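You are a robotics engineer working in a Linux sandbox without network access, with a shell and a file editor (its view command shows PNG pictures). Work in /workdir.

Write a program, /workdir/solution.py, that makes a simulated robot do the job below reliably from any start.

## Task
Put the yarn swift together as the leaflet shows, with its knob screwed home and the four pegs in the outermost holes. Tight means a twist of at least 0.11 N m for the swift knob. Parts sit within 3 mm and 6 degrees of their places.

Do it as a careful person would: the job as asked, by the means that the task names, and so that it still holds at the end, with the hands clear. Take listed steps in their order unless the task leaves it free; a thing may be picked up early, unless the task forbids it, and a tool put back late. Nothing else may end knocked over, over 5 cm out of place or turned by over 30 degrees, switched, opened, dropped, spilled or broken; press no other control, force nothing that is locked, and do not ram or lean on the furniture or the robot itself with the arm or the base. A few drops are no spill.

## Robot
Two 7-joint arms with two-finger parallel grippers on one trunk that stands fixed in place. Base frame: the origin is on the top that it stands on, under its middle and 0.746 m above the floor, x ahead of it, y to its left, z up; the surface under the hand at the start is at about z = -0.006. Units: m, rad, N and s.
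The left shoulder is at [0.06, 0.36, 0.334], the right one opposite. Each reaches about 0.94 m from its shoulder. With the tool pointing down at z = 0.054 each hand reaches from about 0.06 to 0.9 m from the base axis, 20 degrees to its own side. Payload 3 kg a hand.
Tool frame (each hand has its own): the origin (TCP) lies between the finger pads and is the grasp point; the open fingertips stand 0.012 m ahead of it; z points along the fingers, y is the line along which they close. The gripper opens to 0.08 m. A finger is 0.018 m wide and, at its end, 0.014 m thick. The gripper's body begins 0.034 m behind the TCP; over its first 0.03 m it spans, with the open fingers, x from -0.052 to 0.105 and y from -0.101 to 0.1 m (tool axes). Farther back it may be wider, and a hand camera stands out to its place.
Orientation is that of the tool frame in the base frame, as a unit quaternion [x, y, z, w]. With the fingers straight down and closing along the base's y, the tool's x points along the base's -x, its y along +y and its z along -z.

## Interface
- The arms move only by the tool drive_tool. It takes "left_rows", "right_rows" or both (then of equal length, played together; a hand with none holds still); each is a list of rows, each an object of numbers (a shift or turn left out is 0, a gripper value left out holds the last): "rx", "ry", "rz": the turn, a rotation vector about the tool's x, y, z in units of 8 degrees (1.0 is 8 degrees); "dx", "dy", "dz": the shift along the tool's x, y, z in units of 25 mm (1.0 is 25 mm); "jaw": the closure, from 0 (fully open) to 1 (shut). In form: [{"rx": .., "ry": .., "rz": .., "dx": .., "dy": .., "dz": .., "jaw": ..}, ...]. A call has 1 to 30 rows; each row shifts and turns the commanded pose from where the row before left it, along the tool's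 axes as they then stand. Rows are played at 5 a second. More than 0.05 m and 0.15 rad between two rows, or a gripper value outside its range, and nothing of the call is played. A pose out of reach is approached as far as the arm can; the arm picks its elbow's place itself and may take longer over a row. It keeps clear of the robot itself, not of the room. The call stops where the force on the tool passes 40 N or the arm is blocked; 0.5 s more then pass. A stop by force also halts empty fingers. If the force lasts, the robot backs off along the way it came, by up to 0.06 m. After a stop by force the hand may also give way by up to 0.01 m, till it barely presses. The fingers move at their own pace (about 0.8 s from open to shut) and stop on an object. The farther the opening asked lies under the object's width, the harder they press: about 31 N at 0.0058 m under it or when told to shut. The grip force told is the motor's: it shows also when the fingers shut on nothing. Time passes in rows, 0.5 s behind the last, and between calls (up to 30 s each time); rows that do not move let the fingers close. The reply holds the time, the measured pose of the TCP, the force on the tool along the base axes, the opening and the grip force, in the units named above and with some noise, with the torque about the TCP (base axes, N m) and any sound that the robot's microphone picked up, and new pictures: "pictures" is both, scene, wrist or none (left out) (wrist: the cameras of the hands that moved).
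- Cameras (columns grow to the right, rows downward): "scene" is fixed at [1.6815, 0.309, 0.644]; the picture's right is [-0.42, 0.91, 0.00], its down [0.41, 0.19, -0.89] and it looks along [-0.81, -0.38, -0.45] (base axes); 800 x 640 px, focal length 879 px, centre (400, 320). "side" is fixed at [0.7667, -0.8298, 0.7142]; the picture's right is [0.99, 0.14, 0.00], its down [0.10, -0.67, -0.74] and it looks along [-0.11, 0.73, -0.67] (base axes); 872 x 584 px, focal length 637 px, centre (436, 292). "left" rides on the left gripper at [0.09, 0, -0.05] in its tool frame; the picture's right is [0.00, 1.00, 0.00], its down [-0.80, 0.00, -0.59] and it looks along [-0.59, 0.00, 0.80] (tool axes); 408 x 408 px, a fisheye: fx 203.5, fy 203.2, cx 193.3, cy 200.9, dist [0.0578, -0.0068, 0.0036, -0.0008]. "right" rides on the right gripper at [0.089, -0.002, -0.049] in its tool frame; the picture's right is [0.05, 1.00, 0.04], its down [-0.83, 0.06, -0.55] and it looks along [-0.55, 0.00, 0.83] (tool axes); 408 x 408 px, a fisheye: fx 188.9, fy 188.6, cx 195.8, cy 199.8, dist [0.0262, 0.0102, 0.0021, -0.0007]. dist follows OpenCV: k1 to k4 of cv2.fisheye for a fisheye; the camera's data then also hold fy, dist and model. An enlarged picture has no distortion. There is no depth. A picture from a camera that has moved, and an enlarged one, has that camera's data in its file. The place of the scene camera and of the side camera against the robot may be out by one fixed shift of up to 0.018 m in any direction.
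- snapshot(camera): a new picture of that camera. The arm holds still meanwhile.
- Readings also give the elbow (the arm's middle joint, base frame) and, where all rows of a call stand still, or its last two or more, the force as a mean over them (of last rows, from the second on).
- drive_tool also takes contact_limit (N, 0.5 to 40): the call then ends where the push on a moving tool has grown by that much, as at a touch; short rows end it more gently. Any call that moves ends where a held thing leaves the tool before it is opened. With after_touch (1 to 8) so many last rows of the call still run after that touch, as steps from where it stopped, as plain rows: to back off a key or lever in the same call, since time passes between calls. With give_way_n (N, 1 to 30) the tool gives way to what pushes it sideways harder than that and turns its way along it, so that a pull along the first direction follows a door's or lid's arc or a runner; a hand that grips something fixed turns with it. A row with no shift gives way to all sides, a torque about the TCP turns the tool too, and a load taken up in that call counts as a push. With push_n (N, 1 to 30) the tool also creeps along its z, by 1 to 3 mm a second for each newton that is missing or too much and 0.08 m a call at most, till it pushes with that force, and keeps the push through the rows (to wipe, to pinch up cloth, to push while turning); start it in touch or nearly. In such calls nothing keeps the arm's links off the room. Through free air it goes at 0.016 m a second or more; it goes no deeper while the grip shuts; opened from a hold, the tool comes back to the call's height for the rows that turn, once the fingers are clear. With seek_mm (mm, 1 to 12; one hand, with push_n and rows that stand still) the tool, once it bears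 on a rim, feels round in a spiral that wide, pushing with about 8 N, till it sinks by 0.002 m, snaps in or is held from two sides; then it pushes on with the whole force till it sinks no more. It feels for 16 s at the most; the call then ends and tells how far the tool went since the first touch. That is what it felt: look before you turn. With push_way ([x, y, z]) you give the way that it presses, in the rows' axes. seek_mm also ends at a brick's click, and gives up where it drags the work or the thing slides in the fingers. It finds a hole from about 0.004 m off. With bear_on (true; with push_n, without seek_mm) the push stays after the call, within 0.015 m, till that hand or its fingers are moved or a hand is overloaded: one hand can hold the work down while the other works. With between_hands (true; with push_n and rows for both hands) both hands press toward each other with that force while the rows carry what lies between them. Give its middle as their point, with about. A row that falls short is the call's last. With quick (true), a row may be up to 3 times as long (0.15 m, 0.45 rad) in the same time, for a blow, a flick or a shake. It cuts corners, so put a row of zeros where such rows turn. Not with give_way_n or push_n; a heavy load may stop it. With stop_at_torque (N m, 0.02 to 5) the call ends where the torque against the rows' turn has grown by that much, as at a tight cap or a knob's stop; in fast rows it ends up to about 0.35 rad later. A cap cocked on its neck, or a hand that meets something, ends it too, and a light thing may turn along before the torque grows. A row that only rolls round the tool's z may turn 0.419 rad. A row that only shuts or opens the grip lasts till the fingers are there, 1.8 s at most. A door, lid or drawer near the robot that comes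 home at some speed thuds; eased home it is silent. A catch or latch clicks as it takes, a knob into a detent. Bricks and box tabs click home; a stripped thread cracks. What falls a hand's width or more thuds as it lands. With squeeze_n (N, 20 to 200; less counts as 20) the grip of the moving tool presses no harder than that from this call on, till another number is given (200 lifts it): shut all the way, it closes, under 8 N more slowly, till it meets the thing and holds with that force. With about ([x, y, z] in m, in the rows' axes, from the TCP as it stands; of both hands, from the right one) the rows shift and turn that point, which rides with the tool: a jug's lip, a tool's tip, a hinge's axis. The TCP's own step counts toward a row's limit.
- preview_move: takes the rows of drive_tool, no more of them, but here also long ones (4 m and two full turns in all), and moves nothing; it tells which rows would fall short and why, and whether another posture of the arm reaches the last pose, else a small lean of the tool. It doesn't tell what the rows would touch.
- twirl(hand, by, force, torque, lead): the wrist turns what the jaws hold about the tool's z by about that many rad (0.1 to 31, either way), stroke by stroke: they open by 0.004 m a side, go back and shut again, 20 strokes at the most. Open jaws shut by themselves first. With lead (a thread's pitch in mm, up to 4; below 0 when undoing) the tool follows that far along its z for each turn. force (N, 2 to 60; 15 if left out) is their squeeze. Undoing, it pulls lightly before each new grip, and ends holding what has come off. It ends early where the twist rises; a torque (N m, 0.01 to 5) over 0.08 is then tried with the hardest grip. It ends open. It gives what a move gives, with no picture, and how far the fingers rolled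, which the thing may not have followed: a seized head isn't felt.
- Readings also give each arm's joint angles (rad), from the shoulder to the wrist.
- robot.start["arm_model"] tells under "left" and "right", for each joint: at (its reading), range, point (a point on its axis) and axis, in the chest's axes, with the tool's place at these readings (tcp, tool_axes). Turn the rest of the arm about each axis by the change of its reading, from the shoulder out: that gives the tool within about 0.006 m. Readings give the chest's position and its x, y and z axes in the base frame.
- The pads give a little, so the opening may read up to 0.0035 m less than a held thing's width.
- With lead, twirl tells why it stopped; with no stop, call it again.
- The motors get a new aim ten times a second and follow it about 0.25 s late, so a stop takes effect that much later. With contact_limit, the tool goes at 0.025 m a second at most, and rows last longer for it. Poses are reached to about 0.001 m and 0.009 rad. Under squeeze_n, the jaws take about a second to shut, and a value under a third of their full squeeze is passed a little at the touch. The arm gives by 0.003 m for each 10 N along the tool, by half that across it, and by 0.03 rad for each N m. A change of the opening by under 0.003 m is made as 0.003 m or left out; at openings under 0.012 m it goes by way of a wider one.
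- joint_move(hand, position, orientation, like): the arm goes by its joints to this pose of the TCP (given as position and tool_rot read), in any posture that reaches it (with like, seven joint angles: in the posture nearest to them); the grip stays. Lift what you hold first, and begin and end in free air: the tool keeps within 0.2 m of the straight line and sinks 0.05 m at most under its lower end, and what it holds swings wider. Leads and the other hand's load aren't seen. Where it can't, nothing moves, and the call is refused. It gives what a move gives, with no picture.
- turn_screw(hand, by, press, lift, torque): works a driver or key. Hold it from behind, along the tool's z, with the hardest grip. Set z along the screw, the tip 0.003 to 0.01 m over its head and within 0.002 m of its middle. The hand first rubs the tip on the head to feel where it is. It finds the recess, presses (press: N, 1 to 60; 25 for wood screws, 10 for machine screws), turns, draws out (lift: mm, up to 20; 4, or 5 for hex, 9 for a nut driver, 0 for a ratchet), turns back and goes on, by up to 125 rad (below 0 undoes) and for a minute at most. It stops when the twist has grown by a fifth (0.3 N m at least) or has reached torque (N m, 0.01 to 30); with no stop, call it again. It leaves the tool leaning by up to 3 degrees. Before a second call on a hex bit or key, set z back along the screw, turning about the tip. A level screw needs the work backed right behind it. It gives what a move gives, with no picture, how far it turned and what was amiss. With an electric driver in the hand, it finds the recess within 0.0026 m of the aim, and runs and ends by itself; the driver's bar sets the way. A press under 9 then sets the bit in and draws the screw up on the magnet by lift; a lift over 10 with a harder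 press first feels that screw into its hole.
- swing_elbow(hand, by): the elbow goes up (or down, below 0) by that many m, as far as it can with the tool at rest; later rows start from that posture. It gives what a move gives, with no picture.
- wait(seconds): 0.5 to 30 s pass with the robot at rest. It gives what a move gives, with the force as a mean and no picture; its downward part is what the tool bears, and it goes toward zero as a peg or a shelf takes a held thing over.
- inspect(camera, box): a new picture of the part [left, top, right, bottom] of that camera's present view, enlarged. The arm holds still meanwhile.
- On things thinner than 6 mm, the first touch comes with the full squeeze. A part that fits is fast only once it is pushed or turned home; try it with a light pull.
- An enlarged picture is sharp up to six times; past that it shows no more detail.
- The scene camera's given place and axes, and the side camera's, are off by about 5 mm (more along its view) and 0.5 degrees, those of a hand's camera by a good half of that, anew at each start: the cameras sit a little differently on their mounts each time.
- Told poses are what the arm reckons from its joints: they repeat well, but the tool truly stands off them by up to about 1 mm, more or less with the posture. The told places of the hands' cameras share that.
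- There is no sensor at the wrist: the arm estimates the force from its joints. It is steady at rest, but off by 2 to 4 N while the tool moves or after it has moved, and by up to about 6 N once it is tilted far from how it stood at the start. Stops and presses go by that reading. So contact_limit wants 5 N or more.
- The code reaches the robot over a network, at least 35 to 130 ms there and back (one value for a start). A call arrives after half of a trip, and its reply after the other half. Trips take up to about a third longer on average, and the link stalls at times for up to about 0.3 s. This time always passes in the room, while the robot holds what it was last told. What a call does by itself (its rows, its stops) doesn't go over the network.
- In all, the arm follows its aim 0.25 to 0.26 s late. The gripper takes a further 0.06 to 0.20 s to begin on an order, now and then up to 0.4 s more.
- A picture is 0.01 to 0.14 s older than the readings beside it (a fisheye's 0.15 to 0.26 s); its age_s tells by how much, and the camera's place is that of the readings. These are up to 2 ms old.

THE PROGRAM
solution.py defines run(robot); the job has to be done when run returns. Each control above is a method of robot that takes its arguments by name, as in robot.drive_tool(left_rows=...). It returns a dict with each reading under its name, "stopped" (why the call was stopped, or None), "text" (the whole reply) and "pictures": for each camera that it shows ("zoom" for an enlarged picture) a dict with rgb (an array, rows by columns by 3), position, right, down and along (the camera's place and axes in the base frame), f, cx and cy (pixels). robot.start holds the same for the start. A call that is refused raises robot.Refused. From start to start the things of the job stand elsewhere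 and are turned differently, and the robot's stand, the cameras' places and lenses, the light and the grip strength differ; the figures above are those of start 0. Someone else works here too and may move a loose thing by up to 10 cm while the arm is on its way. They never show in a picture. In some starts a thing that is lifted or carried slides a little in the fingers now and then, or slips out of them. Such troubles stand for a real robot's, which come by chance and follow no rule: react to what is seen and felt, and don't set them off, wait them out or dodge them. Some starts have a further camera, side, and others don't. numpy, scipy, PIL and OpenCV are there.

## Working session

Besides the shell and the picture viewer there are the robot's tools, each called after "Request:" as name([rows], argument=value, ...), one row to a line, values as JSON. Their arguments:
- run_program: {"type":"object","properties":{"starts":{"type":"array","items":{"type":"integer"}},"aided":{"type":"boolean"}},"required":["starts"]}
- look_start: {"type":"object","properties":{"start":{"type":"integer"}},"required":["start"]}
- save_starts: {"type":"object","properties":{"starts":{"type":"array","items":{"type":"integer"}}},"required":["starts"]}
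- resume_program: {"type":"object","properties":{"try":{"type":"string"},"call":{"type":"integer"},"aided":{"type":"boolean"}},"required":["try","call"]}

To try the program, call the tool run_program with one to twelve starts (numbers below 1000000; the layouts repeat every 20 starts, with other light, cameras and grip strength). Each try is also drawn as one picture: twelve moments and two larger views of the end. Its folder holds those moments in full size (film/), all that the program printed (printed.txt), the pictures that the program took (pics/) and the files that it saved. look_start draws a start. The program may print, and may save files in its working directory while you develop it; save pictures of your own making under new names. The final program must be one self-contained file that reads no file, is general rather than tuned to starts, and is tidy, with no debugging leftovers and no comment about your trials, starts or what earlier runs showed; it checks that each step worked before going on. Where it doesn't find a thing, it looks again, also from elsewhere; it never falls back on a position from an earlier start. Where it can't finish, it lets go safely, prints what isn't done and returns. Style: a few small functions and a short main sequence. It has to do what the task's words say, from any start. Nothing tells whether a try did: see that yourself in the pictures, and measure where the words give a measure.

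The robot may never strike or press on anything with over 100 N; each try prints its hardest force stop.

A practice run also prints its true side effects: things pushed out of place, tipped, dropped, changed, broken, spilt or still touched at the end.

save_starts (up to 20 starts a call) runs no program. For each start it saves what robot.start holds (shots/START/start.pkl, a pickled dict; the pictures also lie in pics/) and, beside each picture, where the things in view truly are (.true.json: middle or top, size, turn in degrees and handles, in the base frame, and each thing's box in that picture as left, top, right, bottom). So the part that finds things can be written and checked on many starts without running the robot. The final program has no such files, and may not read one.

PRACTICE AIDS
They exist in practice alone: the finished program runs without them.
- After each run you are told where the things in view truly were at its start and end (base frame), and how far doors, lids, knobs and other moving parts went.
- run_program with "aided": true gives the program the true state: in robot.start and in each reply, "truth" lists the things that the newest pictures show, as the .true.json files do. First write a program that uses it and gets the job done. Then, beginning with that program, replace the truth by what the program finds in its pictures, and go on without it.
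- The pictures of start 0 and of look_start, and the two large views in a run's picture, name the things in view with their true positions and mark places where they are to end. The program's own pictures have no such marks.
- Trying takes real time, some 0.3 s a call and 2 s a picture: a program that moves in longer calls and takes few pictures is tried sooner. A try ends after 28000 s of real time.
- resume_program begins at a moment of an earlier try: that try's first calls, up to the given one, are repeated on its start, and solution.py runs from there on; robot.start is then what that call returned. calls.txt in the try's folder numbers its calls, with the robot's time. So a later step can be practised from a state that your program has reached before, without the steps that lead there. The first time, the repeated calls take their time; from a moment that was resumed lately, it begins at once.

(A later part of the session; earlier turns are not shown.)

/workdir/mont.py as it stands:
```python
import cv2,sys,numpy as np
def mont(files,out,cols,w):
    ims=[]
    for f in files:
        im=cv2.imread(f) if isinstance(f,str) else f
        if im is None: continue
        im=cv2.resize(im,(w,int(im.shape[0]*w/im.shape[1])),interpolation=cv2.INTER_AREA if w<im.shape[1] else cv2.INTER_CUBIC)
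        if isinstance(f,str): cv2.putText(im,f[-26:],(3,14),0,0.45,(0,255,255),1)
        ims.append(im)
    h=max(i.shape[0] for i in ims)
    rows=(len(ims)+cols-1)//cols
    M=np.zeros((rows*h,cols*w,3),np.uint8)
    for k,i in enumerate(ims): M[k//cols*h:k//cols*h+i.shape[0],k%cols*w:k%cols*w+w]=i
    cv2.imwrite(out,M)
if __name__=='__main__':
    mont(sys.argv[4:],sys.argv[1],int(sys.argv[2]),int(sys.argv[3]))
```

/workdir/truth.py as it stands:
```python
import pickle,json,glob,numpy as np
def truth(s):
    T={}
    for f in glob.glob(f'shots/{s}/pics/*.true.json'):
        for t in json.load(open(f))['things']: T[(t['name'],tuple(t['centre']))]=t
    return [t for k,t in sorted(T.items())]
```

```bash
cd /workdir; cat > base0.py <<'E'
import numpy as np, cv2, pickle, time
from scipy.spatial.transform import Rotation as Rot
DOWN=np.diag([-1.,1,-1])
def rz(a): return Rot.from_rotvec([0,0,a]).as_matrix()
def ry(a): return Rot.from_rotvec([0,a,0]).as_matrix()
def down(yaw,tilt=0): return rz(yaw)@DOWN@ry(tilt)
class B:
    def __init__(s,robot): s.r=robot; s.last=robot.start; s.pics=[]
    def call(s,name,**k):
        r=getattr(s.r,name)(**k)
        if 'left_position' in r: s.last=r
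        return r
    def pose(s,h): return np.array(s.last[h+'_position']),Rot.from_quat(s.last[h+'_tool_rot']).as_matrix()
    def move(s,h,p,R=None,step=0.04,turn=0.12,jaw=None,**k):
        p0,R0=s.pose(h); R=R0 if R is None else R; p=np.array(p,float)
        w=Rot.from_matrix(R0.T@R).as_rotvec()
        n=int(max(1,np.ceil(np.linalg.norm(p-p0)/step),np.ceil(np.linalg.norm(w)/turn)))
        rows=[]
        for i in range(n):
            Ri=R0@Rot.from_rotvec(w*i/n).as_matrix()
            d=Ri.T@(p-p0)/n/0.025; r=np.degrees(w/n)/8
            row=dict(zip(('dx','dy','dz','rx','ry','rz'),map(float,[*d,*r])))
            if jaw is not None: row['jaw']=jaw
            rows.append(row)
        for i in range(0,n,30):
            r=s.call('drive_tool',**{h+'_rows':rows[i:i+30]},**k)
            if r['stopped']: print('STOP',r['stopped']); break
        p1,R1=s.pose(h)
        print('move t',r['time_s'],'err',np.round((p1-p)*1000,1),np.round(np.degrees(Rot.from_matrix(R1@R.T).as_rotvec()),2),'F',r[h+'_wrist_force'],'gap',r[h+'_finger_gap'],r[h+'_grasp_force'])
        return r
    def jaw(s,h,gap,**k):
        r=s.call('drive_tool',**{h+'_rows':[{'jaw':float(np.clip(1-gap/0.08,0,1))}]},**k)
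        print('jaw t',r['time_s'],r[h+'_finger_gap'],r[h+'_grasp_force'],r[h+'_wrist_force'],r['stopped']); return r
    def keep(s,r,tag):
        for k,v in r['pictures'].items():
            s.pics.append(dict(v,tag=tag,cam=k,left=s.pose('left'),right=s.pose('right'),truth=r.get('truth')))
        return r
    def snap(s,c,tag=''): return s.keep(s.call('snapshot',camera=c),tag)
    def zoom(s,c,box,tag=''): return s.keep(s.call('inspect',camera=c,box=box),tag)
    def dump(s): pickle.dump(s.pics,open('pics.pkl','wb'))
def project(c,P):
    Q=(np.atleast_2d(P)-c['position'])@np.array([c['right'],c['down'],c['along']]).T
    if c.get('model')=='fisheye':
        r=np.hypot(Q[:,0],Q[:,1]);t=np.arctan2(r,Q[:,2]);k=c['dist']
        td=t*(1+k[0]*t**2+k[1]*t**4+k[2]*t**6+k[3]*t**8)
        return np.c_[c['f']*td*Q[:,0]/r+c['cx'],c['fy']*td*Q[:,1]/r+c['cy']]
    return np.c_[c['f']*Q[:,0]/Q[:,2]+c['cx'],c.get('fy',c['f'])*Q[:,1]/Q[:,2]+c['cy']]
E
cat base0.py - > solution.py <<'E'
def run(robot):
    b=B(robot)
    T={t['name']:t for t in robot.start['truth']} if isinstance(robot.start['truth'],list) else {t['name']:t for t in robot.start['truth']['things']}
    sp=T['spindle foot']; c=np.array(sp['centre']); yaw=np.radians(sp['yaw'])
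    t0=time.time()
    r=b.zoom('right',[60,20,340,300],'wide'); print(r['text'],{k:(v if k!='rgb' else v.shape) for k,v in r['pictures']['zoom'].items()},list(r),time.time()-t0)
    for box in ([0,0,408,408],[150,150,250,200],[150,150,218,218],[150.5,150.5,180,180]):
        try:
            r=b.zoom('right',box,'wide'); print(box,r.get('time_s'),{k:(v if k!='rgb' else v.shape) for k,v in r['pictures']['zoom'].items()})
        except robot.Refused as e: print(box,e)
    r=b.zoom('scene',[480,130,790,400],'leaf'); print({k:(v if k!='rgb' else v.shape) for k,v in r['pictures']['zoom'].items()})
    b.move('left',[0.5,0.45,0.35])
    b.move('right',[c[0],c[1],0.14],down(yaw-np.pi/2))
    r=b.snap('right'); cam=r['pictures']['right']
    for z,w in ((0.1,34),(0.02,60)):
        u,v=project(cam,[c[0],c[1],z])[0]
        b.zoom('right',[int(u-w),int(v-w),int(u+w),int(v+w)])
    for i in range(3):
        b.move('right',[c[0],c[1],0.14],down(yaw-np.pi/2))
    print(robot.preview_move(right_rows=[{'dx':-20}]))
    b.dump()
E
python3 -c "
from truth import *
for s in [0,20,1,21,41,1001,2,22,4,24,13,33,500013,17,37,57,1017,77777]:
    T=truth(s)
    if not T: continue
    d=pickle.load(open(f'shots/{s}/start.pkl','rb'))
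    print(s,list(d['pictures'])[3:],' '.join(f\"{t['name'].split()[-1][:3]}:{t['centre'][0]:.2f},{t['centre'][1]:.2f},t{t.get('tilt')}\" for t in T if t['name'][-3:] not in ('irt','let','ard')),[t['size'][0] for t in T if t['name']=='cross foot'])
"
```

```text
0 ['side'] foo:0.45,-0.18,t0 rin:0.55,-0.32,t0 peg:0.69,0.08,t0 peg:0.72,0.11,t0 peg:0.73,0.17,t0 peg:0.78,0.18,t0 foo:0.63,-0.12,t0 arm:0.56,-0.37,t0 arm:0.86,-0.03,t180 kno:0.85,-0.14,t0 spa:0.73,-0.28,t0 [0.214]
20 ['side'] foo:0.45,-0.18,t0 rin:0.55,-0.32,t0 peg:0.69,0.08,t0 peg:0.72,0.11,t0 peg:0.73,0.17,t0 peg:0.78,0.18,t0 foo:0.63,-0.12,t0 arm:0.56,-0.37,t0 arm:0.86,-0.03,t180 kno:0.85,-0.14,t0 spa:0.73,-0.28,t0 [0.214]
1 ['side'] foo:0.53,-0.37,t0 rin:0.71,-0.35,t0 peg:0.67,0.11,t0 peg:0.70,0.25,t0 peg:0.70,0.16,t0 peg:0.71,0.20,t0 foo:0.73,-0.10,t0 arm:0.82,-0.39,t0 arm:0.91,0.10,t180 kno:0.81,-0.02,t0 spa:0.75,-0.31,t0 [0.217]
21 ['side'] foo:0.53,-0.37,t0 rin:0.71,-0.36,t0 peg:0.67,0.11,t0 peg:0.70,0.25,t0 peg:0.70,0.16,t0 peg:0.71,0.20,t0 foo:0.73,-0.10,t0 arm:0.82,-0.39,t0 arm:0.91,0.10,t180 kno:0.81,-0.02,t0 spa:0.75,-0.31,t0 [0.217]
41 ['side'] foo:0.53,-0.37,t0 rin:0.71,-0.35,t0 peg:0.67,0.11,t0 peg:0.70,0.25,t0 peg:0.70,0.16,t0 peg:0.71,0.20,t0 foo:0.73,-0.10,t0 arm:0.82,-0.39,t0 arm:0.91,0.10,t180 kno:0.81,-0.02,t0 spa:0.75,-0.31,t0 [0.217]
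1001 ['side'] foo:0.53,-0.37,t0 rin:0.71,-0.36,t0 peg:0.67,0.11,t0 peg:0.70,0.25,t0 peg:0.70,0.16,t0 peg:0.71,0.20,t0 foo:0.73,-0.10,t0 arm:0.82,-0.39,t0 arm:0.91,0.10,t180 kno:0.81,-0.02,t0 spa:0.75,-0.31,t0 [0.217]
2 ['side'] foo:0.38,-0.22,t5 rin:0.42,-0.39,t0 peg:0.66,0.09,t0 peg:0.70,0.10,t0 peg:0.73,0.14,t0 peg:0.76,0.17,t0 foo:0.62,-0.14,t0 arm:0.54,-0.37,t0 arm:0.86,-0.04,t180 kno:0.74,-0.03,t0 spa:0.70,-0.28,t0 [0.215]
22 ['side'] foo:0.38,-0.22,t5 rin:0.42,-0.39,t0 peg:0.66,0.09,t0 peg:0.70,0.10,t0 peg:0.73,0.14,t0 peg:0.76,0.17,t0 foo:0.62,-0.14,t0 arm:0.54,-0.37,t0 arm:0.86,-0.04,t180 kno:0.74,-0.03,t0 spa:0.70,-0.28,t0 [0.215]
4 ['side'] foo:0.49,-0.16,t0 rin:0.70,-0.35,t0 peg:0.66,0.14,t0 peg:0.66,0.19,t0 peg:0.70,0.21,t0 peg:0.73,0.25,t0 foo:0.63,-0.06,t0 arm:0.48,-0.36,t0 arm:0.84,0.04,t180 kno:0.70,0.10,t0 spa:0.74,-0.28,t14 [0.211]
24 ['side'] foo:0.49,-0.16,t0 rin:0.70,-0.35,t0 peg:0.66,0.14,t0 peg:0.66,0.19,t0 peg:0.70,0.21,t0 peg:0.73,0.25,t0 foo:0.63,-0.06,t0 arm:0.48,-0.36,t0 arm:0.84,0.04,t180 kno:0.70,0.10,t0 spa:0.74,-0.28,t14 [0.211]
13 ['side'] foo:0.47,-0.01,t12 rin:0.64,-0.30,t0 peg:0.64,0.18,t0 peg:0.68,0.20,t0 peg:0.70,0.24,t0 peg:0.72,0.27,t0 foo:0.61,-0.04,t0 arm:0.61,-0.27,t0 arm:0.83,0.08,t180 kno:0.75,-0.13,t0 spa:0.53,-0.21,t0 [0.209]
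33 ['side'] foo:0.47,-0.01,t12 rin:0.64,-0.30,t0 peg:0.64,0.18,t0 peg:0.68,0.20,t0 peg:0.70,0.24,t0 peg:0.72,0.27,t0 foo:0.61,-0.04,t0 arm:0.61,-0.27,t0 arm:0.83,0.08,t180 kno:0.75,-0.13,t0 spa:0.53,-0.21,t0 [0.209]
500013 ['side'] foo:0.47,-0.01,t12 rin:0.64,-0.30,t0 peg:0.64,0.18,t0 peg:0.68,0.20,t0 peg:0.70,0.24,t0 peg:0.72,0.27,t0 foo:0.61,-0.04,t0 arm:0.61,-0.27,t0 arm:0.83,0.08,t180 kno:0.75,-0.13,t0 spa:0.53,-0.21,t0 [0.209]
17 ['side'] foo:0.31,-0.24,t15 rin:0.41,-0.30,t0 peg:0.69,0.07,t0 peg:0.72,0.10,t0 peg:0.75,0.13,t0 peg:0.78,0.16,t0 foo:0.61,-0.12,t0 arm:0.49,-0.37,t0 arm:0.84,-0.04,t180 kno:0.78,-0.23,t56 spa:0.73,-0.31,t0 [0.205]
37 ['side'] foo:0.31,-0.24,t15 rin:0.41,-0.30,t0 peg:0.69,0.07,t0 peg:0.72,0.10,t0 peg:0.75,0.13,t0 peg:0.78,0.16,t0 foo:0.61,-0.12,t0 arm:0.49,-0.37,t0 arm:0.84,-0.04,t180 kno:0.78,-0.23,t56 spa:0.73,-0.30,t0 [0.205]
57 ['side'] foo:0.31,-0.24,t15 rin:0.41,-0.30,t0 peg:0.69,0.07,t0 peg:0.72,0.10,t0 peg:0.75,0.13,t0 peg:0.78,0.16,t0 foo:0.61,-0.12,t0 arm:0.49,-0.37,t0 arm:0.84,-0.04,t180 kno:0.78,-0.23,t56 spa:0.73,-0.31,t0 [0.205]
1017 ['side'] foo:0.31,-0.24,t15 rin:0.41,-0.30,t0 peg:0.69,0.07,t0 peg:0.72,0.10,t0 peg:0.75,0.13,t0 peg:0.78,0.16,t0 foo:0.61,-0.12,t0 arm:0.49,-0.37,t0 arm:0.84,-0.04,t180 kno:0.78,-0.23,t56 spa:0.73,-0.30,t0 [0.205]
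77777 ['side'] foo:0.31,-0.24,t15 rin:0.41,-0.30,t0 peg:0.69,0.07,t0 peg:0.72,0.10,t0 peg:0.75,0.13,t0 peg:0.78,0.16,t0 foo:0.61,-0.12,t0 arm:0.49,-0.37,t0 arm:0.84,-0.04,t180 kno:0.78,-0.23,t56 spa:0.73,-0.30,t0 [0.205]
```

Request:
run_program(starts=[0], aided=true)

```text
start 0: the program ran to its end; ended at 10 s after 15 calls; force stops 0; side effects: none; picture: runs/005_start0/film.png
truly, at the start (base frame, m): cross foot middle [0.447, -0.185, 0.013], turned -129.0 degrees; turned spacer middle [0.733, -0.275, 0.021], turned -34.0 degrees; swift arm middle [0.564, -0.368, 0.01], turned -124.0 degrees; swift arm middle [0.863, -0.031, 0.01], turned -132.0 degrees; nylon ring middle [0.545, -0.32, 0.005], turned 88.0 degrees; skein peg middle [0.692, 0.08, 0.051], turned -75.0 degrees; skein peg middle [0.721, 0.113, 0.051], turned -178.0 degrees; skein peg middle [0.734, 0.168, 0.049], turned 22.0 degrees; skein peg middle [0.777, 0.18, 0.051], turned 50.0 degrees; swift knob middle [0.846, -0.138, 0.013], turned 166.0 degrees; yarn swift leaflet middle [0.38, 0.079, 0.126], turned 58.0 degrees; spindle foot middle [0.627, -0.119, 0.051], turned 50.0 degrees; green project board middle [0.653, -0.141, 0.006], turned 50.0 degrees
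truly, at the end (base frame, m): cross foot middle [0.447, -0.185, 0.013], turned -129.0 degrees; turned spacer middle [0.733, -0.275, 0.021], turned -34.0 degrees; swift arm middle [0.564, -0.368, 0.01], turned -124.0 degrees; swift arm middle [0.863, -0.031, 0.01], turned -132.0 degrees; nylon ring middle [0.545, -0.32, 0.005], turned 88.0 degrees; skein peg middle [0.692, 0.08, 0.051], turned -75.0 degrees; skein peg middle [0.721, 0.113, 0.051], turned -178.0 degrees; skein peg middle [0.734, 0.168, 0.049], turned 22.0 degrees; skein peg middle [0.777, 0.18, 0.051], turned 50.0 degrees; swift knob middle [0.846, -0.138, 0.013], turned 166.0 degrees; spindle foot middle [0.627, -0.119, 0.051], turned 50.0 degrees; green project board middle [0.653, -0.141, 0.006], turned 50.0 degrees; yarn swift leaflet middle [0.38, 0.079, 0.126], turned 58.0 degrees; teal t-shirt middle [0.47, 0.511, 0.021], its own corners (two of the hem, then the upper outer ends) [[0.506, 0.457, -0.005], [0.541, 0.542, -0.005], [0.535, 0.582, -0.005], [0.451, 0.42, -0.005]], the middle of its top edge [0.408, 0.592, -0.005], 20% lying open
ow 1: the arm is stretched; short by 0.186 m and 0.0 rad; no clear posture reaches the last pose from here)', 'right hand would fall short': 'row 1 (row 1: the arm is stretched; short by 0.186 m and 0.0 rad; no clear posture reaches the last pose from here)', 'truth': [{'name': 'cross foot', 'centre': [0.447, -0.185, 0.013], 'size': [0.214, 0.035, 0.023], 'yaw': -129.0, 'tilt': 0, 'foot_top_z': [0.001, 0.025]}, {'name': 'turned spacer', 'centre': [0.733, -0.275, 0.021], 'size': [0.039, 0.037, 0.039], 'yaw': -34.0, 'tilt': 0, 'foot_top_z': [0.001, 0.04]}, {'name': 'swift arm', 'centre': [0.564, -0.368, 0.01], 'size': [0.32, 0.029, 0.017], 'yaw': -124.0, 'tilt':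 0, 'foot_top_z': [0.001, 0.019]}, {'name': 'swift arm', 'centre': [0.863, -0.031, 0.01], 'size': [0.32, 0.029, 0.017], 'yaw': -132.0, 'tilt': 180, 'foot_top_z': [0.001, 0.019]}, {'name': 'nylon ring', 'centre': [0.545, -0.32, 0.005], 'size': [0.031, 0.03, 0.008], 'yaw': 88.0, 'tilt': 0, 'foot_top_z': [0.001, 0.009]}, {'name': 'skein peg', 'centre': [0.692, 0.08, 0.051], 'size': [0.017, 0.017, 0.095], 'yaw': -75.0, 'tilt': 0, 'foot_top_z': [0.003, 0.098]}, {'name': 'skein peg', 'centre': [0.721, 0.113, 0.051], 'size': [0.017, 0.017, 0.095], 'yaw': -178.0, 'tilt': 0, 'foot_top_z': [0.003, 0.098]}, {'name': 'skein peg', 'centre': [0.734, 0.168, 0.049], 'size': [0.017, 0.017, 0.095], 'yaw': 22.0, 'tilt': 0, 'foot_top_z': [0.001, 0.097]}, {'name': 'skein peg', 'centre': [0.777, 0.18, 0.051], 'size': [0.017, 0.017, 0.095], 'yaw': 50.0, 'tilt': 0, 'foot_top_z': [0.003, 0.098]}, {'name': 'swift knob', 'centre': [0.846, -0.138, 0.013], 'size': [0.033, 0.033, 0.022], 'yaw': 166.0, 'tilt': 0, 'foot_top_z': [0.001, 0.024]}, {'name': 'spindle foot', 'centre': [0.627, -0.119, 0.051], 'size': [0.214, 0.035, 0.098], 'yaw': 50.0, 'tilt': 0, 'foot_top_z': [0.001, 0.1]}, {'name': 'green project board', 'centre': [0.653, -0.141, 0.006], 'size': [0.777, 0.311, 0.025], 'yaw': 50.0, 'tilt': 0, 'foot_top_z': [-0.006, 0.019]}, {'name': 'yarn swift leaflet', 'centre': [0.38, 0.079, 0.126], 'size': [0.42, 0.193, 0.265], 'yaw': 58.0, 'tilt': 0, 'foot_top_z': [-0.006, 0.259]}, {'name': 'teal t-shirt', 'centre': [0.47, 0.511, 0.021], 'corners': [[0.412, 0.623, 0.001], [0.402, 0.438, 0.031], [0.489, 0.393, 0.006], [0.553, 0.586, 0.005]], 'top_z': 0.067, 'own_corners': [[0.506, 0.457, -0.005], [0.541, 0.542, -0.005], [0.535, 0.582, -0.005], [0.451, 0.42, -0.005]], 'lies_open': 0.2, 'neck': [0.408, 0.592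, -0.005]}], 'pictures': {}}
```

```bash
cd /workdir; ls -R runs/005_start0 | head -60; cut -c1-520 runs/005_start0/printed.txt | head -30; cat runs/005_start0/calls.txt | cut -c1-150
```

```text
runs/005_start0:
calls.txt
film
film.png
pics
pics.pkl
printed.txt
solution.py

runs/005_start0/film:
00_0s.png
01_0s.png
02_0s.png
03_6s.png
04_6s.png
05_6s.png
06_6s.png
07_6s.png
08_6s.png
09_10s.png
10_10s.png
11_10s.png

runs/005_start0/pics:
000_left.json
000_left.png
000_right.json
000_right.png
000_scene.json
000_scene.png
000_side.json
000_side.png
001_zoom.json
001_zoom.png
002_zoom.json
002_zoom.png
003_zoom.json
003_zoom.png
004_zoom.json
004_zoom.png
005_zoom.json
005_zoom.png
006_zoom.json
006_zoom.png
010_right.json
010_right.png
011_zoom.json
011_zoom.png
012_zoom.json
012_zoom.png
0.50 times; it has an f, cx and cy of its own {'position': array([ 0.3863, -0.3324,  0.3231]), 'right': array([-0.0451,  0.9982, -0.0383]), 'down': array([0.8309, 0.0588, 0.5533]), 'along': array([ 0.5547, -0.0067, -0.8321]), 'f': 95.1, 'cx': 203.8, 'cy': 203.8, 'age_s': 0.229, 'rgb': (408, 408, 3)} ['stopped', 'text', '0.50 times; it has an f, cx and cy of its own', 'truth', 'pictures'] 1.313143253326416
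[0, 0, 408, 408] None {'position': array([ 0.3863, -0.3324,  0.3231]), 'right': array([-0.0451,  0.9982, -0.0383]), 'down': array([0.8309, 0.0587, 0.5533]), 'along': array([ 0.5546, -0.0068, -0.8321]), 'f': 95.1, 'cx': 203.8, 'cy': 203.8, 'age_s': 0.233, 'rgb': (408, 408, 3)}
[150, 150, 250, 200] None {'position': array([ 0.3863, -0.3324,  0.3231]), 'right': array([-0.045 ,  0.9982, -0.0382]), 'down': array([0.8309, 0.0586, 0.5533]), 'along': array([ 0.5546, -0.0068, -0.8321]), 'f': 737.6, 'cx': 185.9, 'cy': 305.4, 'age_s': 0.222, 'rgb': (408, 408, 3)}
[150, 150, 218, 218] None {'position': array([ 0.3863, -0.3324,  0.3231]), 'right': array([-0.045 ,  0.9982, -0.0382]), 'down': array([0.8309, 0.0586, 0.5533]), 'along': array([ 0.5547, -0.0067, -0.8321]), 'f': 1092.7, 'cx': 275.8, 'cy': 300.3, 'age_s': 0.236, 'rgb': (408, 408, 3)}
[150.5, 150.5, 180, 180] None {'position': array([ 0.3863, -0.3324,  0.3231]), 'right': array([-0.045 ,  0.9982, -0.0381]), 'down': array([0.8309, 0.0586, 0.5534]), 'along': array([ 0.5547, -0.0067, -0.832 ]), 'f': 1522.0, 'cx': 457.2, 'cy': 490.8, 'age_s': 0.235, 'rgb': (408, 408, 3)}
{'position': array([1.6815, 0.309 , 0.644 ]), 'right': array([-0.4232,  0.906 ,  0.    ]), 'down': array([ 0.4088,  0.191 , -0.8924]), 'along': array([-0.8085, -0.3777, -0.4512]), 'f': 2084.0, 'cx': -148.1, 'cy': 450.4, 'age_s': 0.089, 'rgb': (640, 800, 3)}
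move t 3.1 err [-0.1  1.   0. ] [-0.23 -0.11  0.  ] F [-0.4, 0.3, 0.2] gap 0.0802 0.0
move t 6.2 err [-0.1 -0.9  0.2] [ 0.03 -0.25  0.12] F [1.8, 0.2, 0.0] gap 0.0802 0.1
move t 7.2 err [ 0.4  0.5 -0.1] [-0.21  0.44  0.12] F [1.2, -1.6, 0.8] gap 0.0802 0.1
move t 8.7 err [-0.9  0.6  0.4] [ 0.07 -0.15  0.12] F [1.2, -1.1, 0.3] gap 0.0802 0.0
move t 9.5 err [ 0.6  0.3 -0.7] [ 0.07 -0.15 -0.39] F [0.9, 0.5, 0.0] gap 0.0802 0.1
{'stopped': None, 'text': 'right hand would fall short: row 1 (row 1: the arm is stretched; short by 0.186 m and 0.0 rad; no clear posture reaches the last pose from here)', 'right hand would fall short': 'row 1 (row 1: the arm is stretched; short by 0.186 m and 0.0 rad; no clear posture reaches the last pose from here)', 'truth': [{'name': 'cross foot', 'centre': [0.447, -0.185, 0.013], 'size': [0.214, 0.035, 0.023], 'yaw': -129.0, 'tilt': 0, 'foot_top_z': [0.001, 0.025]}, {'name': 'turned spacer', 'centre': [0.73
1 0.1 s inspect
2 0.2 s inspect
3 0.2 s inspect
4 0.3 s inspect
5 0.4 s inspect
6 0.5 s inspect
7 3.1 s drive_tool
8 6.2 s drive_tool
9 6.2 s snapshot
10 6.3 s inspect
11 6.4 s inspect
12 7.2 s drive_tool
13 8.7 s drive_tool
14 9.5 s drive_tool
15 9.5 s preview_move
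```

```bash
cd /workdir; python3 mont.py v/a.png 3 560 runs/005_start0/pics/{001,003,006}_zoom.png runs/005_start0/pics/010_right.png runs/005_start0/pics/{011,012}_zoom.png; cat runs/005_start0/pics/{011,012}_zoom.json
```

```text
{"position": [0.5561, -0.0628, 0.1885], "right": [0.6068, 0.7942, -0.0349], "down": [0.6721, -0.489, 0.5562], "along": [0.4246, -0.3608, -0.8303], "f": 1063.9, "cx": 196.4, "cy": -23.7, "age_s": 0.224}{"position": [0.5561, -0.0628, 0.1884], "right": [0.6068, 0.7942, -0.035], "down": [0.6721, -0.4891, 0.5561], "along": [0.4245, -0.3608, -0.8303], "f": 587.5, "cx": 188.4, "cy": 270.9, "age_s": 0.224}
```

View /workdir/v/a.png

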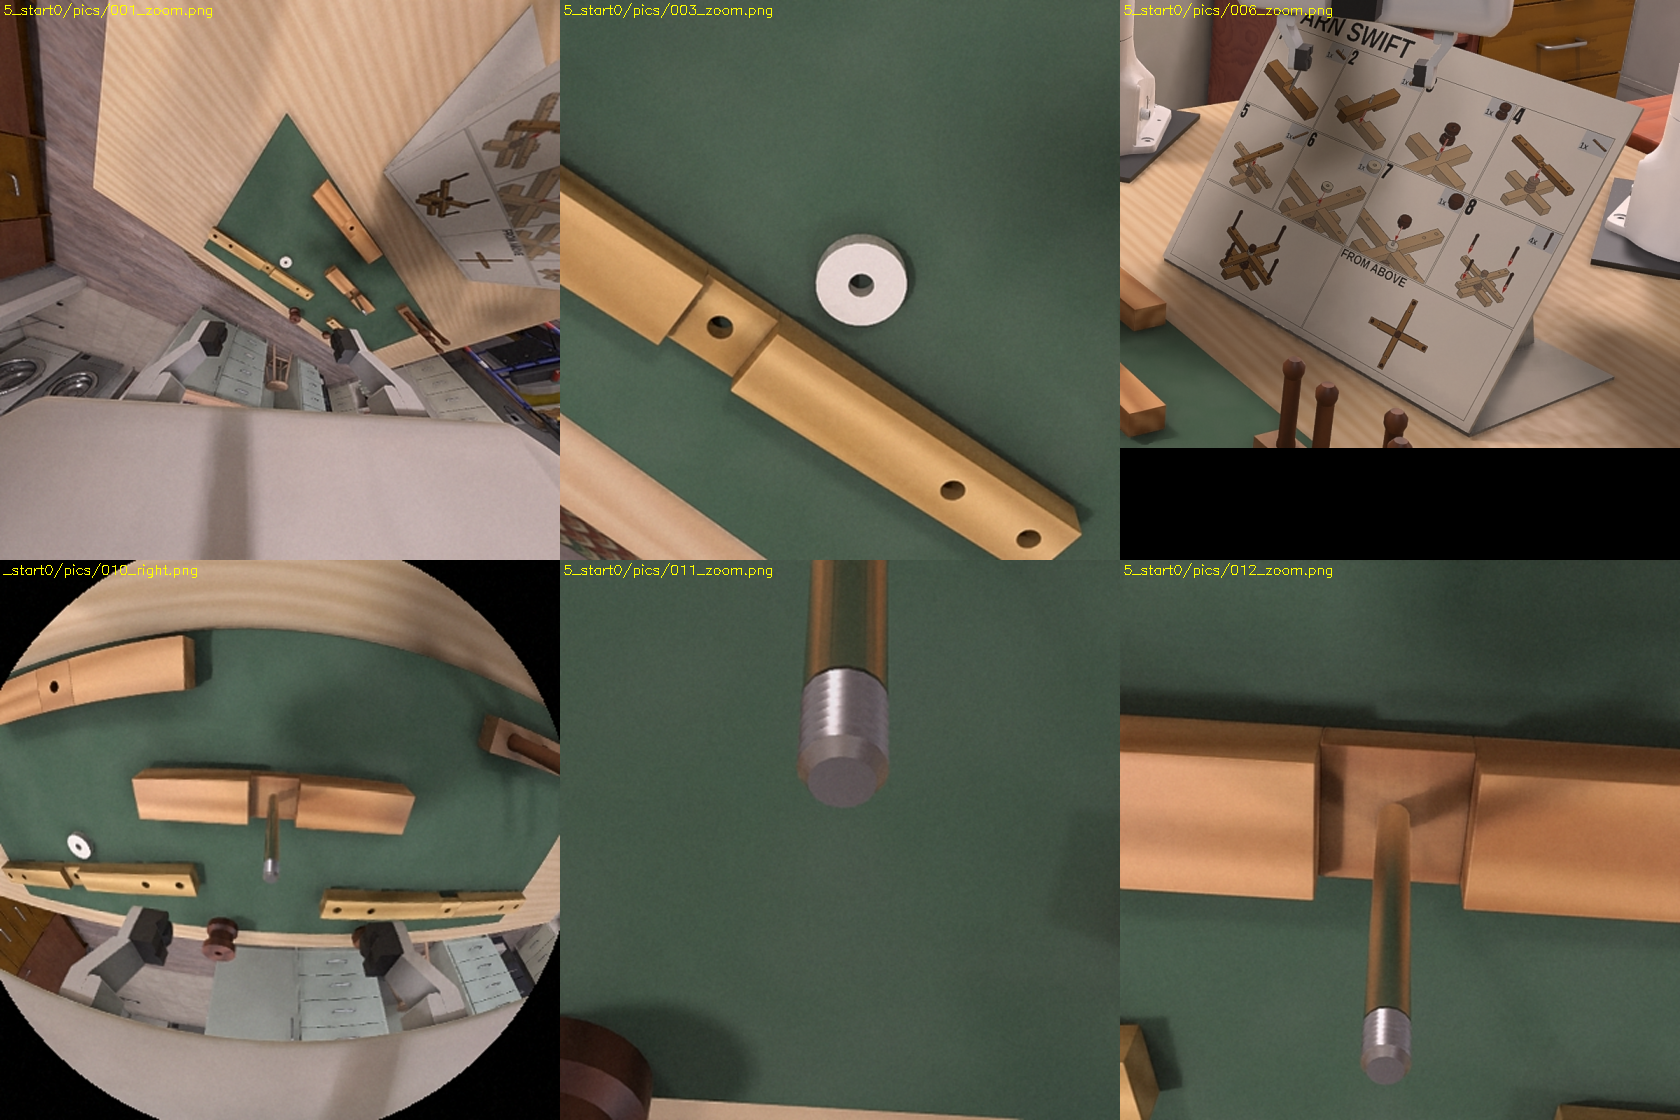

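```bash
cd /workdir; cat base0.py - > solution.py <<'E'
def run(robot):
    b=B(robot)
    TT=robot.start['truth']
    T={t['name']:t for t in TT}
    sp=T['spindle foot']; c=np.array(sp['centre']); yaw=np.radians(sp['yaw'])
    b.move('left',[0.5,0.45,0.35])
    b.move('right',[c[0],c[1],0.2],down(0))
    def test(rows,n,**k):
        print('test',rows[:2],len(rows),k)
        for i in range(n):
            p0,R0=b.pose('right'); t=b.last['time_s']
            r=b.call('drive_tool',right_rows=rows,**k)
            p1,R1=b.pose('right')
            print('  ',np.round(R0.T@(p1-p0)*1000,1),np.round(np.degrees(Rot.from_matrix(R0.T@R1).as_rotvec()),2),round(r['time_s']-t,1),r['right_wrist_force'])
    test([{}],5)
    test([{'dx':0.02}],6)
    test([{'dy':0.08}],6)
    test([{'dz':0.2}],6)
    test([{'dz':-0.05}]*4,6)
    test([{'dz':0.2}],4,contact_limit=8)
    test([{'rz':0.05}],4)
    print(b.last['text'])
    def look(h,P,ws):
        cam=b.snap(h)['pictures'][h]
        for dz,w in ws:
            u,v=project(cam,np.array(P)+[0,0,dz])[0]
            b.zoom(h,[u-w,v-w,u+w,v+w])
    P=T['turned spacer']['centre']
    b.move('right',[P[0]-0.02,P[1],0.16],down(0)); b.move('right',[P[0]-0.02,P[1],0.065]); look('right',P,[(0,45)])
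    P=T['swift knob']['centre']
    b.move('right',[P[0]-0.08,P[1]-0.05,0.16],down(0.5)); b.move('right',[P[0]-0.045,P[1]-0.025,0.05]); look('right',P,[(0,34)])
    b.move('right',[0.6,-0.3,0.25],down(0))
    for nm in ('swift knob','turned spacer','skein peg','cross foot'):
        cam=robot.start['pictures']['scene']; u,v=project(cam,T[nm]['centre'])[0]
        b.zoom('scene',[u-66,v-53,u+66,v+53])
    b.jaw('right',0.0); b.snap('right'); b.zoom('right',[150,230,250,330])
    b.jaw('right',0.03); b.zoom('right',[130,210,270,350])
    P=[t['centre'] for t in TT if t['name']=='skein peg'][2]
    b.move('left',[P[0],P[1],0.3],down(yaw-np.pi/2));b.move('left',[P[0],P[1],0.125]); look('left',P,[(0,75),(-0.04,34),(0.04,34)])
    b.dump()
    print('.'*3000)
E
```

```text
(no output)
```

Request:
run_program(starts=[0], aided=true)

```text
start 0: the program ran to its end; ended at 54 s after 63 calls; force stops 0; side effects: none; picture: runs/006_start0/film.png
truly, at the start (base frame, m): cross foot middle [0.447, -0.185, 0.013], turned -129.0 degrees; turned spacer middle [0.733, -0.275, 0.021], turned -34.0 degrees; swift arm middle [0.564, -0.368, 0.01], turned -124.0 degrees; swift arm middle [0.863, -0.031, 0.01], turned -132.0 degrees; nylon ring middle [0.545, -0.32, 0.005], turned 88.0 degrees; skein peg middle [0.692, 0.08, 0.051], turned -75.0 degrees; skein peg middle [0.721, 0.113, 0.051], turned -178.0 degrees; skein peg middle [0.734, 0.168, 0.049], turned 22.0 degrees; skein peg middle [0.777, 0.18, 0.051], turned 50.0 degrees; swift knob middle [0.846, -0.138, 0.013], turned 166.0 degrees; yarn swift leaflet middle [0.38, 0.079, 0.126], turned 58.0 degrees; spindle foot middle [0.627, -0.119, 0.051], turned 50.0 degrees; green project board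 middle [0.653, -0.141, 0.006], turned 50.0 degrees
truly, at the end (base frame, m): cross foot middle [0.447, -0.185, 0.013], turned -129.0 degrees; turned spacer middle [0.733, -0.275, 0.021], turned -34.0 degrees; swift arm middle [0.564, -0.368, 0.01], turned -124.0 degrees; swift arm middle [0.863, -0.031, 0.01], turned -132.0 degrees; nylon ring middle [0.545, -0.32, 0.005], turned 88.0 degrees; skein peg middle [0.692, 0.08, 0.051], turned -75.0 degrees; skein peg middle [0.721, 0.113, 0.051], turned -178.0 degrees; skein peg middle [0.734, 0.168, 0.049], turned 22.0 degrees; skein peg middle [0.777, 0.18, 0.051], turned 50.0 degrees; swift knob middle [0.846, -0.138, 0.013], turned 166.0 degrees; spindle foot middle [0.627, -0.119, 0.051], turned 50.0 degrees; green project board middle [0.653, -0.141, 0.006], turned 50.0 degrees; yarn swift leaflet middle [0.38, 0.079, 0.126], turned 58.0 degrees; teal t-shirt middle [0.47, 0.511, 0.021], its own corners (two of the hem, then the upper outer ends) [[0.506, 0.457, -0.005], [0.541, 0.542, -0.005], [0.535, 0.582, -0.005], [0.451, 0.42, -0.005]], the middle of its top edge [0.408, 0.592, -0.005], 20% lying open
.............................................................................................................................................................................................................................................................................................................................................................................................................................................................................................................................................................................................................................................................................................................................................................................................................................................................................................................................................................................................................................................................................................................................................................................................................................................................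......................................................................................................................................................................................................................................................................................................................................................................................................................................................................................................................................................................................................................................................................................................................................................................................................................................................................................................................................................................................................................................................................................................................................................................................................................................................................................................................................
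```

```bash
cd /workdir; cut -c1-150 runs/006_start0/printed.txt | grep -v '^left_\|^right_\|^chest'; python3 mont.py v/a.png 4 460 $(ls runs/006_start0/pics/*.png | grep -v /000_)
```

```text
move t 2.6 err [-0.2  0.8  0.4] [-0.23 -0.11  0.  ] F [0.3, -0.5, -0.4] gap 0.0802 0.0
move t 4.6 err [-0.1  1.1  0.1] [-0.11  0.23  0.  ] F [0.1, -0.3, -0.8] gap 0.0802 0.0
test [{}] 1 {}
   [-0.2 -0.5  1.2] [-0.11 -0.23  0.  ] 0.7 [0.3, -0.2, -1.3]
   [ 0.1  0.  -0.2] [0. 0. 0.] 0.8 [0.3, -0.2, -1.3]
   [0.  0.  0.1] [0. 0. 0.] 0.8 [0.4, -0.3, -1.3]
   [0. 0. 0.] [0. 0. 0.] 0.8 [0.4, -0.2, -1.2]
   [0. 0. 0.] [0. 0. 0.] 0.7 [0.4, -0.2, -1.4]
test [{'dx': 0.02}] 1 {}
   [0. 0. 0.] [0. 0. 0.] 0.8 [0.4, -0.2, -1.3]
   [ 1.3 -0.7 -0.2] [0. 0. 0.] 0.8 [1.0, 0.1, -0.3]
   [0.  0.  0.1] [0. 0. 0.] 0.8 [1.0, 0.1, -0.3]
   [ 1.3  0.6 -1.1] [0. 0. 0.] 0.8 [1.1, -1.0, -0.6]
   [-0.1 -0.1  0.1] [0. 0. 0.] 0.8 [1.2, -1.0, -0.5]
   [ 1.1 -0.2  0.1] [0. 0. 0.] 0.8 [0.5, -0.8, -0.5]
test [{'dy': 0.08}] 1 {}
   [-0.3  2.1 -0.2] [0. 0. 0.] 0.7 [-0.2, 0.0, -1.6]
   [-0.2  2.5  0. ] [0. 0. 0.] 0.8 [0.7, 0.2, -1.5]
   [0.3 1.6 0.8] [0. 0. 0.] 0.8 [0.7, 0.1, -1.4]
   [-0.1  2.5 -0.4] [0. 0. 0.] 0.8 [0.6, -0.7, -1.6]
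   [-0.1  1.9  0. ] [0. 0. 0.] 0.7 [0.3, -0.9, -0.1]
   [-0.1  1.6  0.2] [0. 0. 0.] 0.8 [0.8, -1.0, 0.2]
test [{'dz': 0.2}] 1 {}
   [ 0.6 -0.2  4.7] [0. 0. 0.] 0.8 [-0.6, -1.6, 0.1]
   [-0.2  0.   5.4] [0. 0. 0.] 0.8 [-0.5, -0.8, 0.0]
   [-0.2  0.2  4.4] [0. 0. 0.] 0.8 [-0.8, -1.3, -0.5]
   [ 0.  -0.5  5.4] [0. 0. 0.] 0.8 [-0.3, -0.6, 1.0]
   [ 0.  -0.1  5.4] [0. 0. 0.] 0.7 [-0.2, 0.3, -0.8]
   [-0.2  0.1  4.4] [0. 0. 0.] 0.8 [0.0, 0.0, -0.9]
test [{'dz': -0.05}, {'dz': -0.05}] 4 {}
   [ 0.1 -0.3 -4.8] [0. 0. 0.] 1.4 [0.1, -0.2, -1.4]
   [ 0.4  1.  -4.7] [0. 0. 0.] 1.4 [0.8, -1.6, 0.0]
   [-0.3 -0.4 -5.2] [0. 0. 0.] 1.3 [0.3, -0.4, -1.1]
   [ 0.2  0.2 -4.6] [0. 0. 0.] 1.4 [-0.2, -0.4, -0.5]
   [-0.5  0.5 -4.4] [0. 0. 0.] 1.4 [0.0, 0.9, -0.1]
   [ 0.2 -0.2 -4.8] [0. 0. 0.] 1.4 [0.7, 1.2, -0.6]
test [{'dz': 0.2}] 1 {'contact_limit': 8}
   [ 0.2 -0.1  4.6] [0. 0. 0.] 0.7 [-0.9, 0.0, 1.0]
   [-0.1 -0.3  5.6] [0. 0. 0.] 0.8 [0.2, -0.4, 1.9]
   [-0.4  0.3  4.9] [0. 0. 0.] 0.8 [-1.3, 1.2, 0.0]
   [ 1.  -0.4  4.5] [0. 0. 0.] 0.8 [-0.3, 1.3, 1.5]
test [{'rz': 0.05}] 1 {}
   [ 0.   0.  -0.1] [0.   0.   0.46] 0.7 [0.1, 0.7, 1.4]
   [0.  0.  0.1] [0. 0. 0.] 0.8 [0.1, 0.8, 1.4]
   [0. 0. 0.] [0.   0.   0.57] 0.8 [0.4, -0.3, 1.6]
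   [0. 0. 0.] [0.   0.   0.46] 0.8 [0.8, -0.2, -0.6]
time_s: 37.0
right joints allow a turn about the tool's z of: [1.745, -4.712]
move t 38.5 err [ 0.3 -0.5 -0.9] [0.23 0.34 0.23] F [-1.0, -1.4, -0.6] gap 0.0802 0.1
move t 39.7 err [ 1.  -0.2  0.2] [-0.23 -0.11 -0.11] F [2.0, -0.2, -1.2] gap 0.0802 0.0
move t 41.4 err [-0.7  0.1  0.2] [-0.03  0.11 -0.05] F [-0.5, -1.1, -1.9] gap 0.0802 0.2
move t 42.8 err [ 1.3 -0.4  0.7] [ 0.03 -0.11 -0.22] F [0.9, -1.6, -1.4] gap 0.0802 0.1
move t 45.9 err [-0.4  0.3 -1.6] [-0.11 -0.34  0.23] F [1.3, -0.9, 0.2] gap 0.0802 0.1
jaw t 48.5 0.0 21.4 [1.8, 0.7, 0.3] None
jaw t 49.7 0.03 0.0 [1.7, 0.7, 0.3] None
move t 52.4 err [-0.4 -0.5  0. ] [ 0.19  0.18 -0.13] F [-0.4, 0.4, 1.0] gap 0.0802 0.1
move t 54.0 err [ 1.1 -0.3 -0.5] [-0.04 -0.11  0.25] F [-0.8, 0.0, 0.8] gap 0.0802 0.0
......................................................................................................................................................
```

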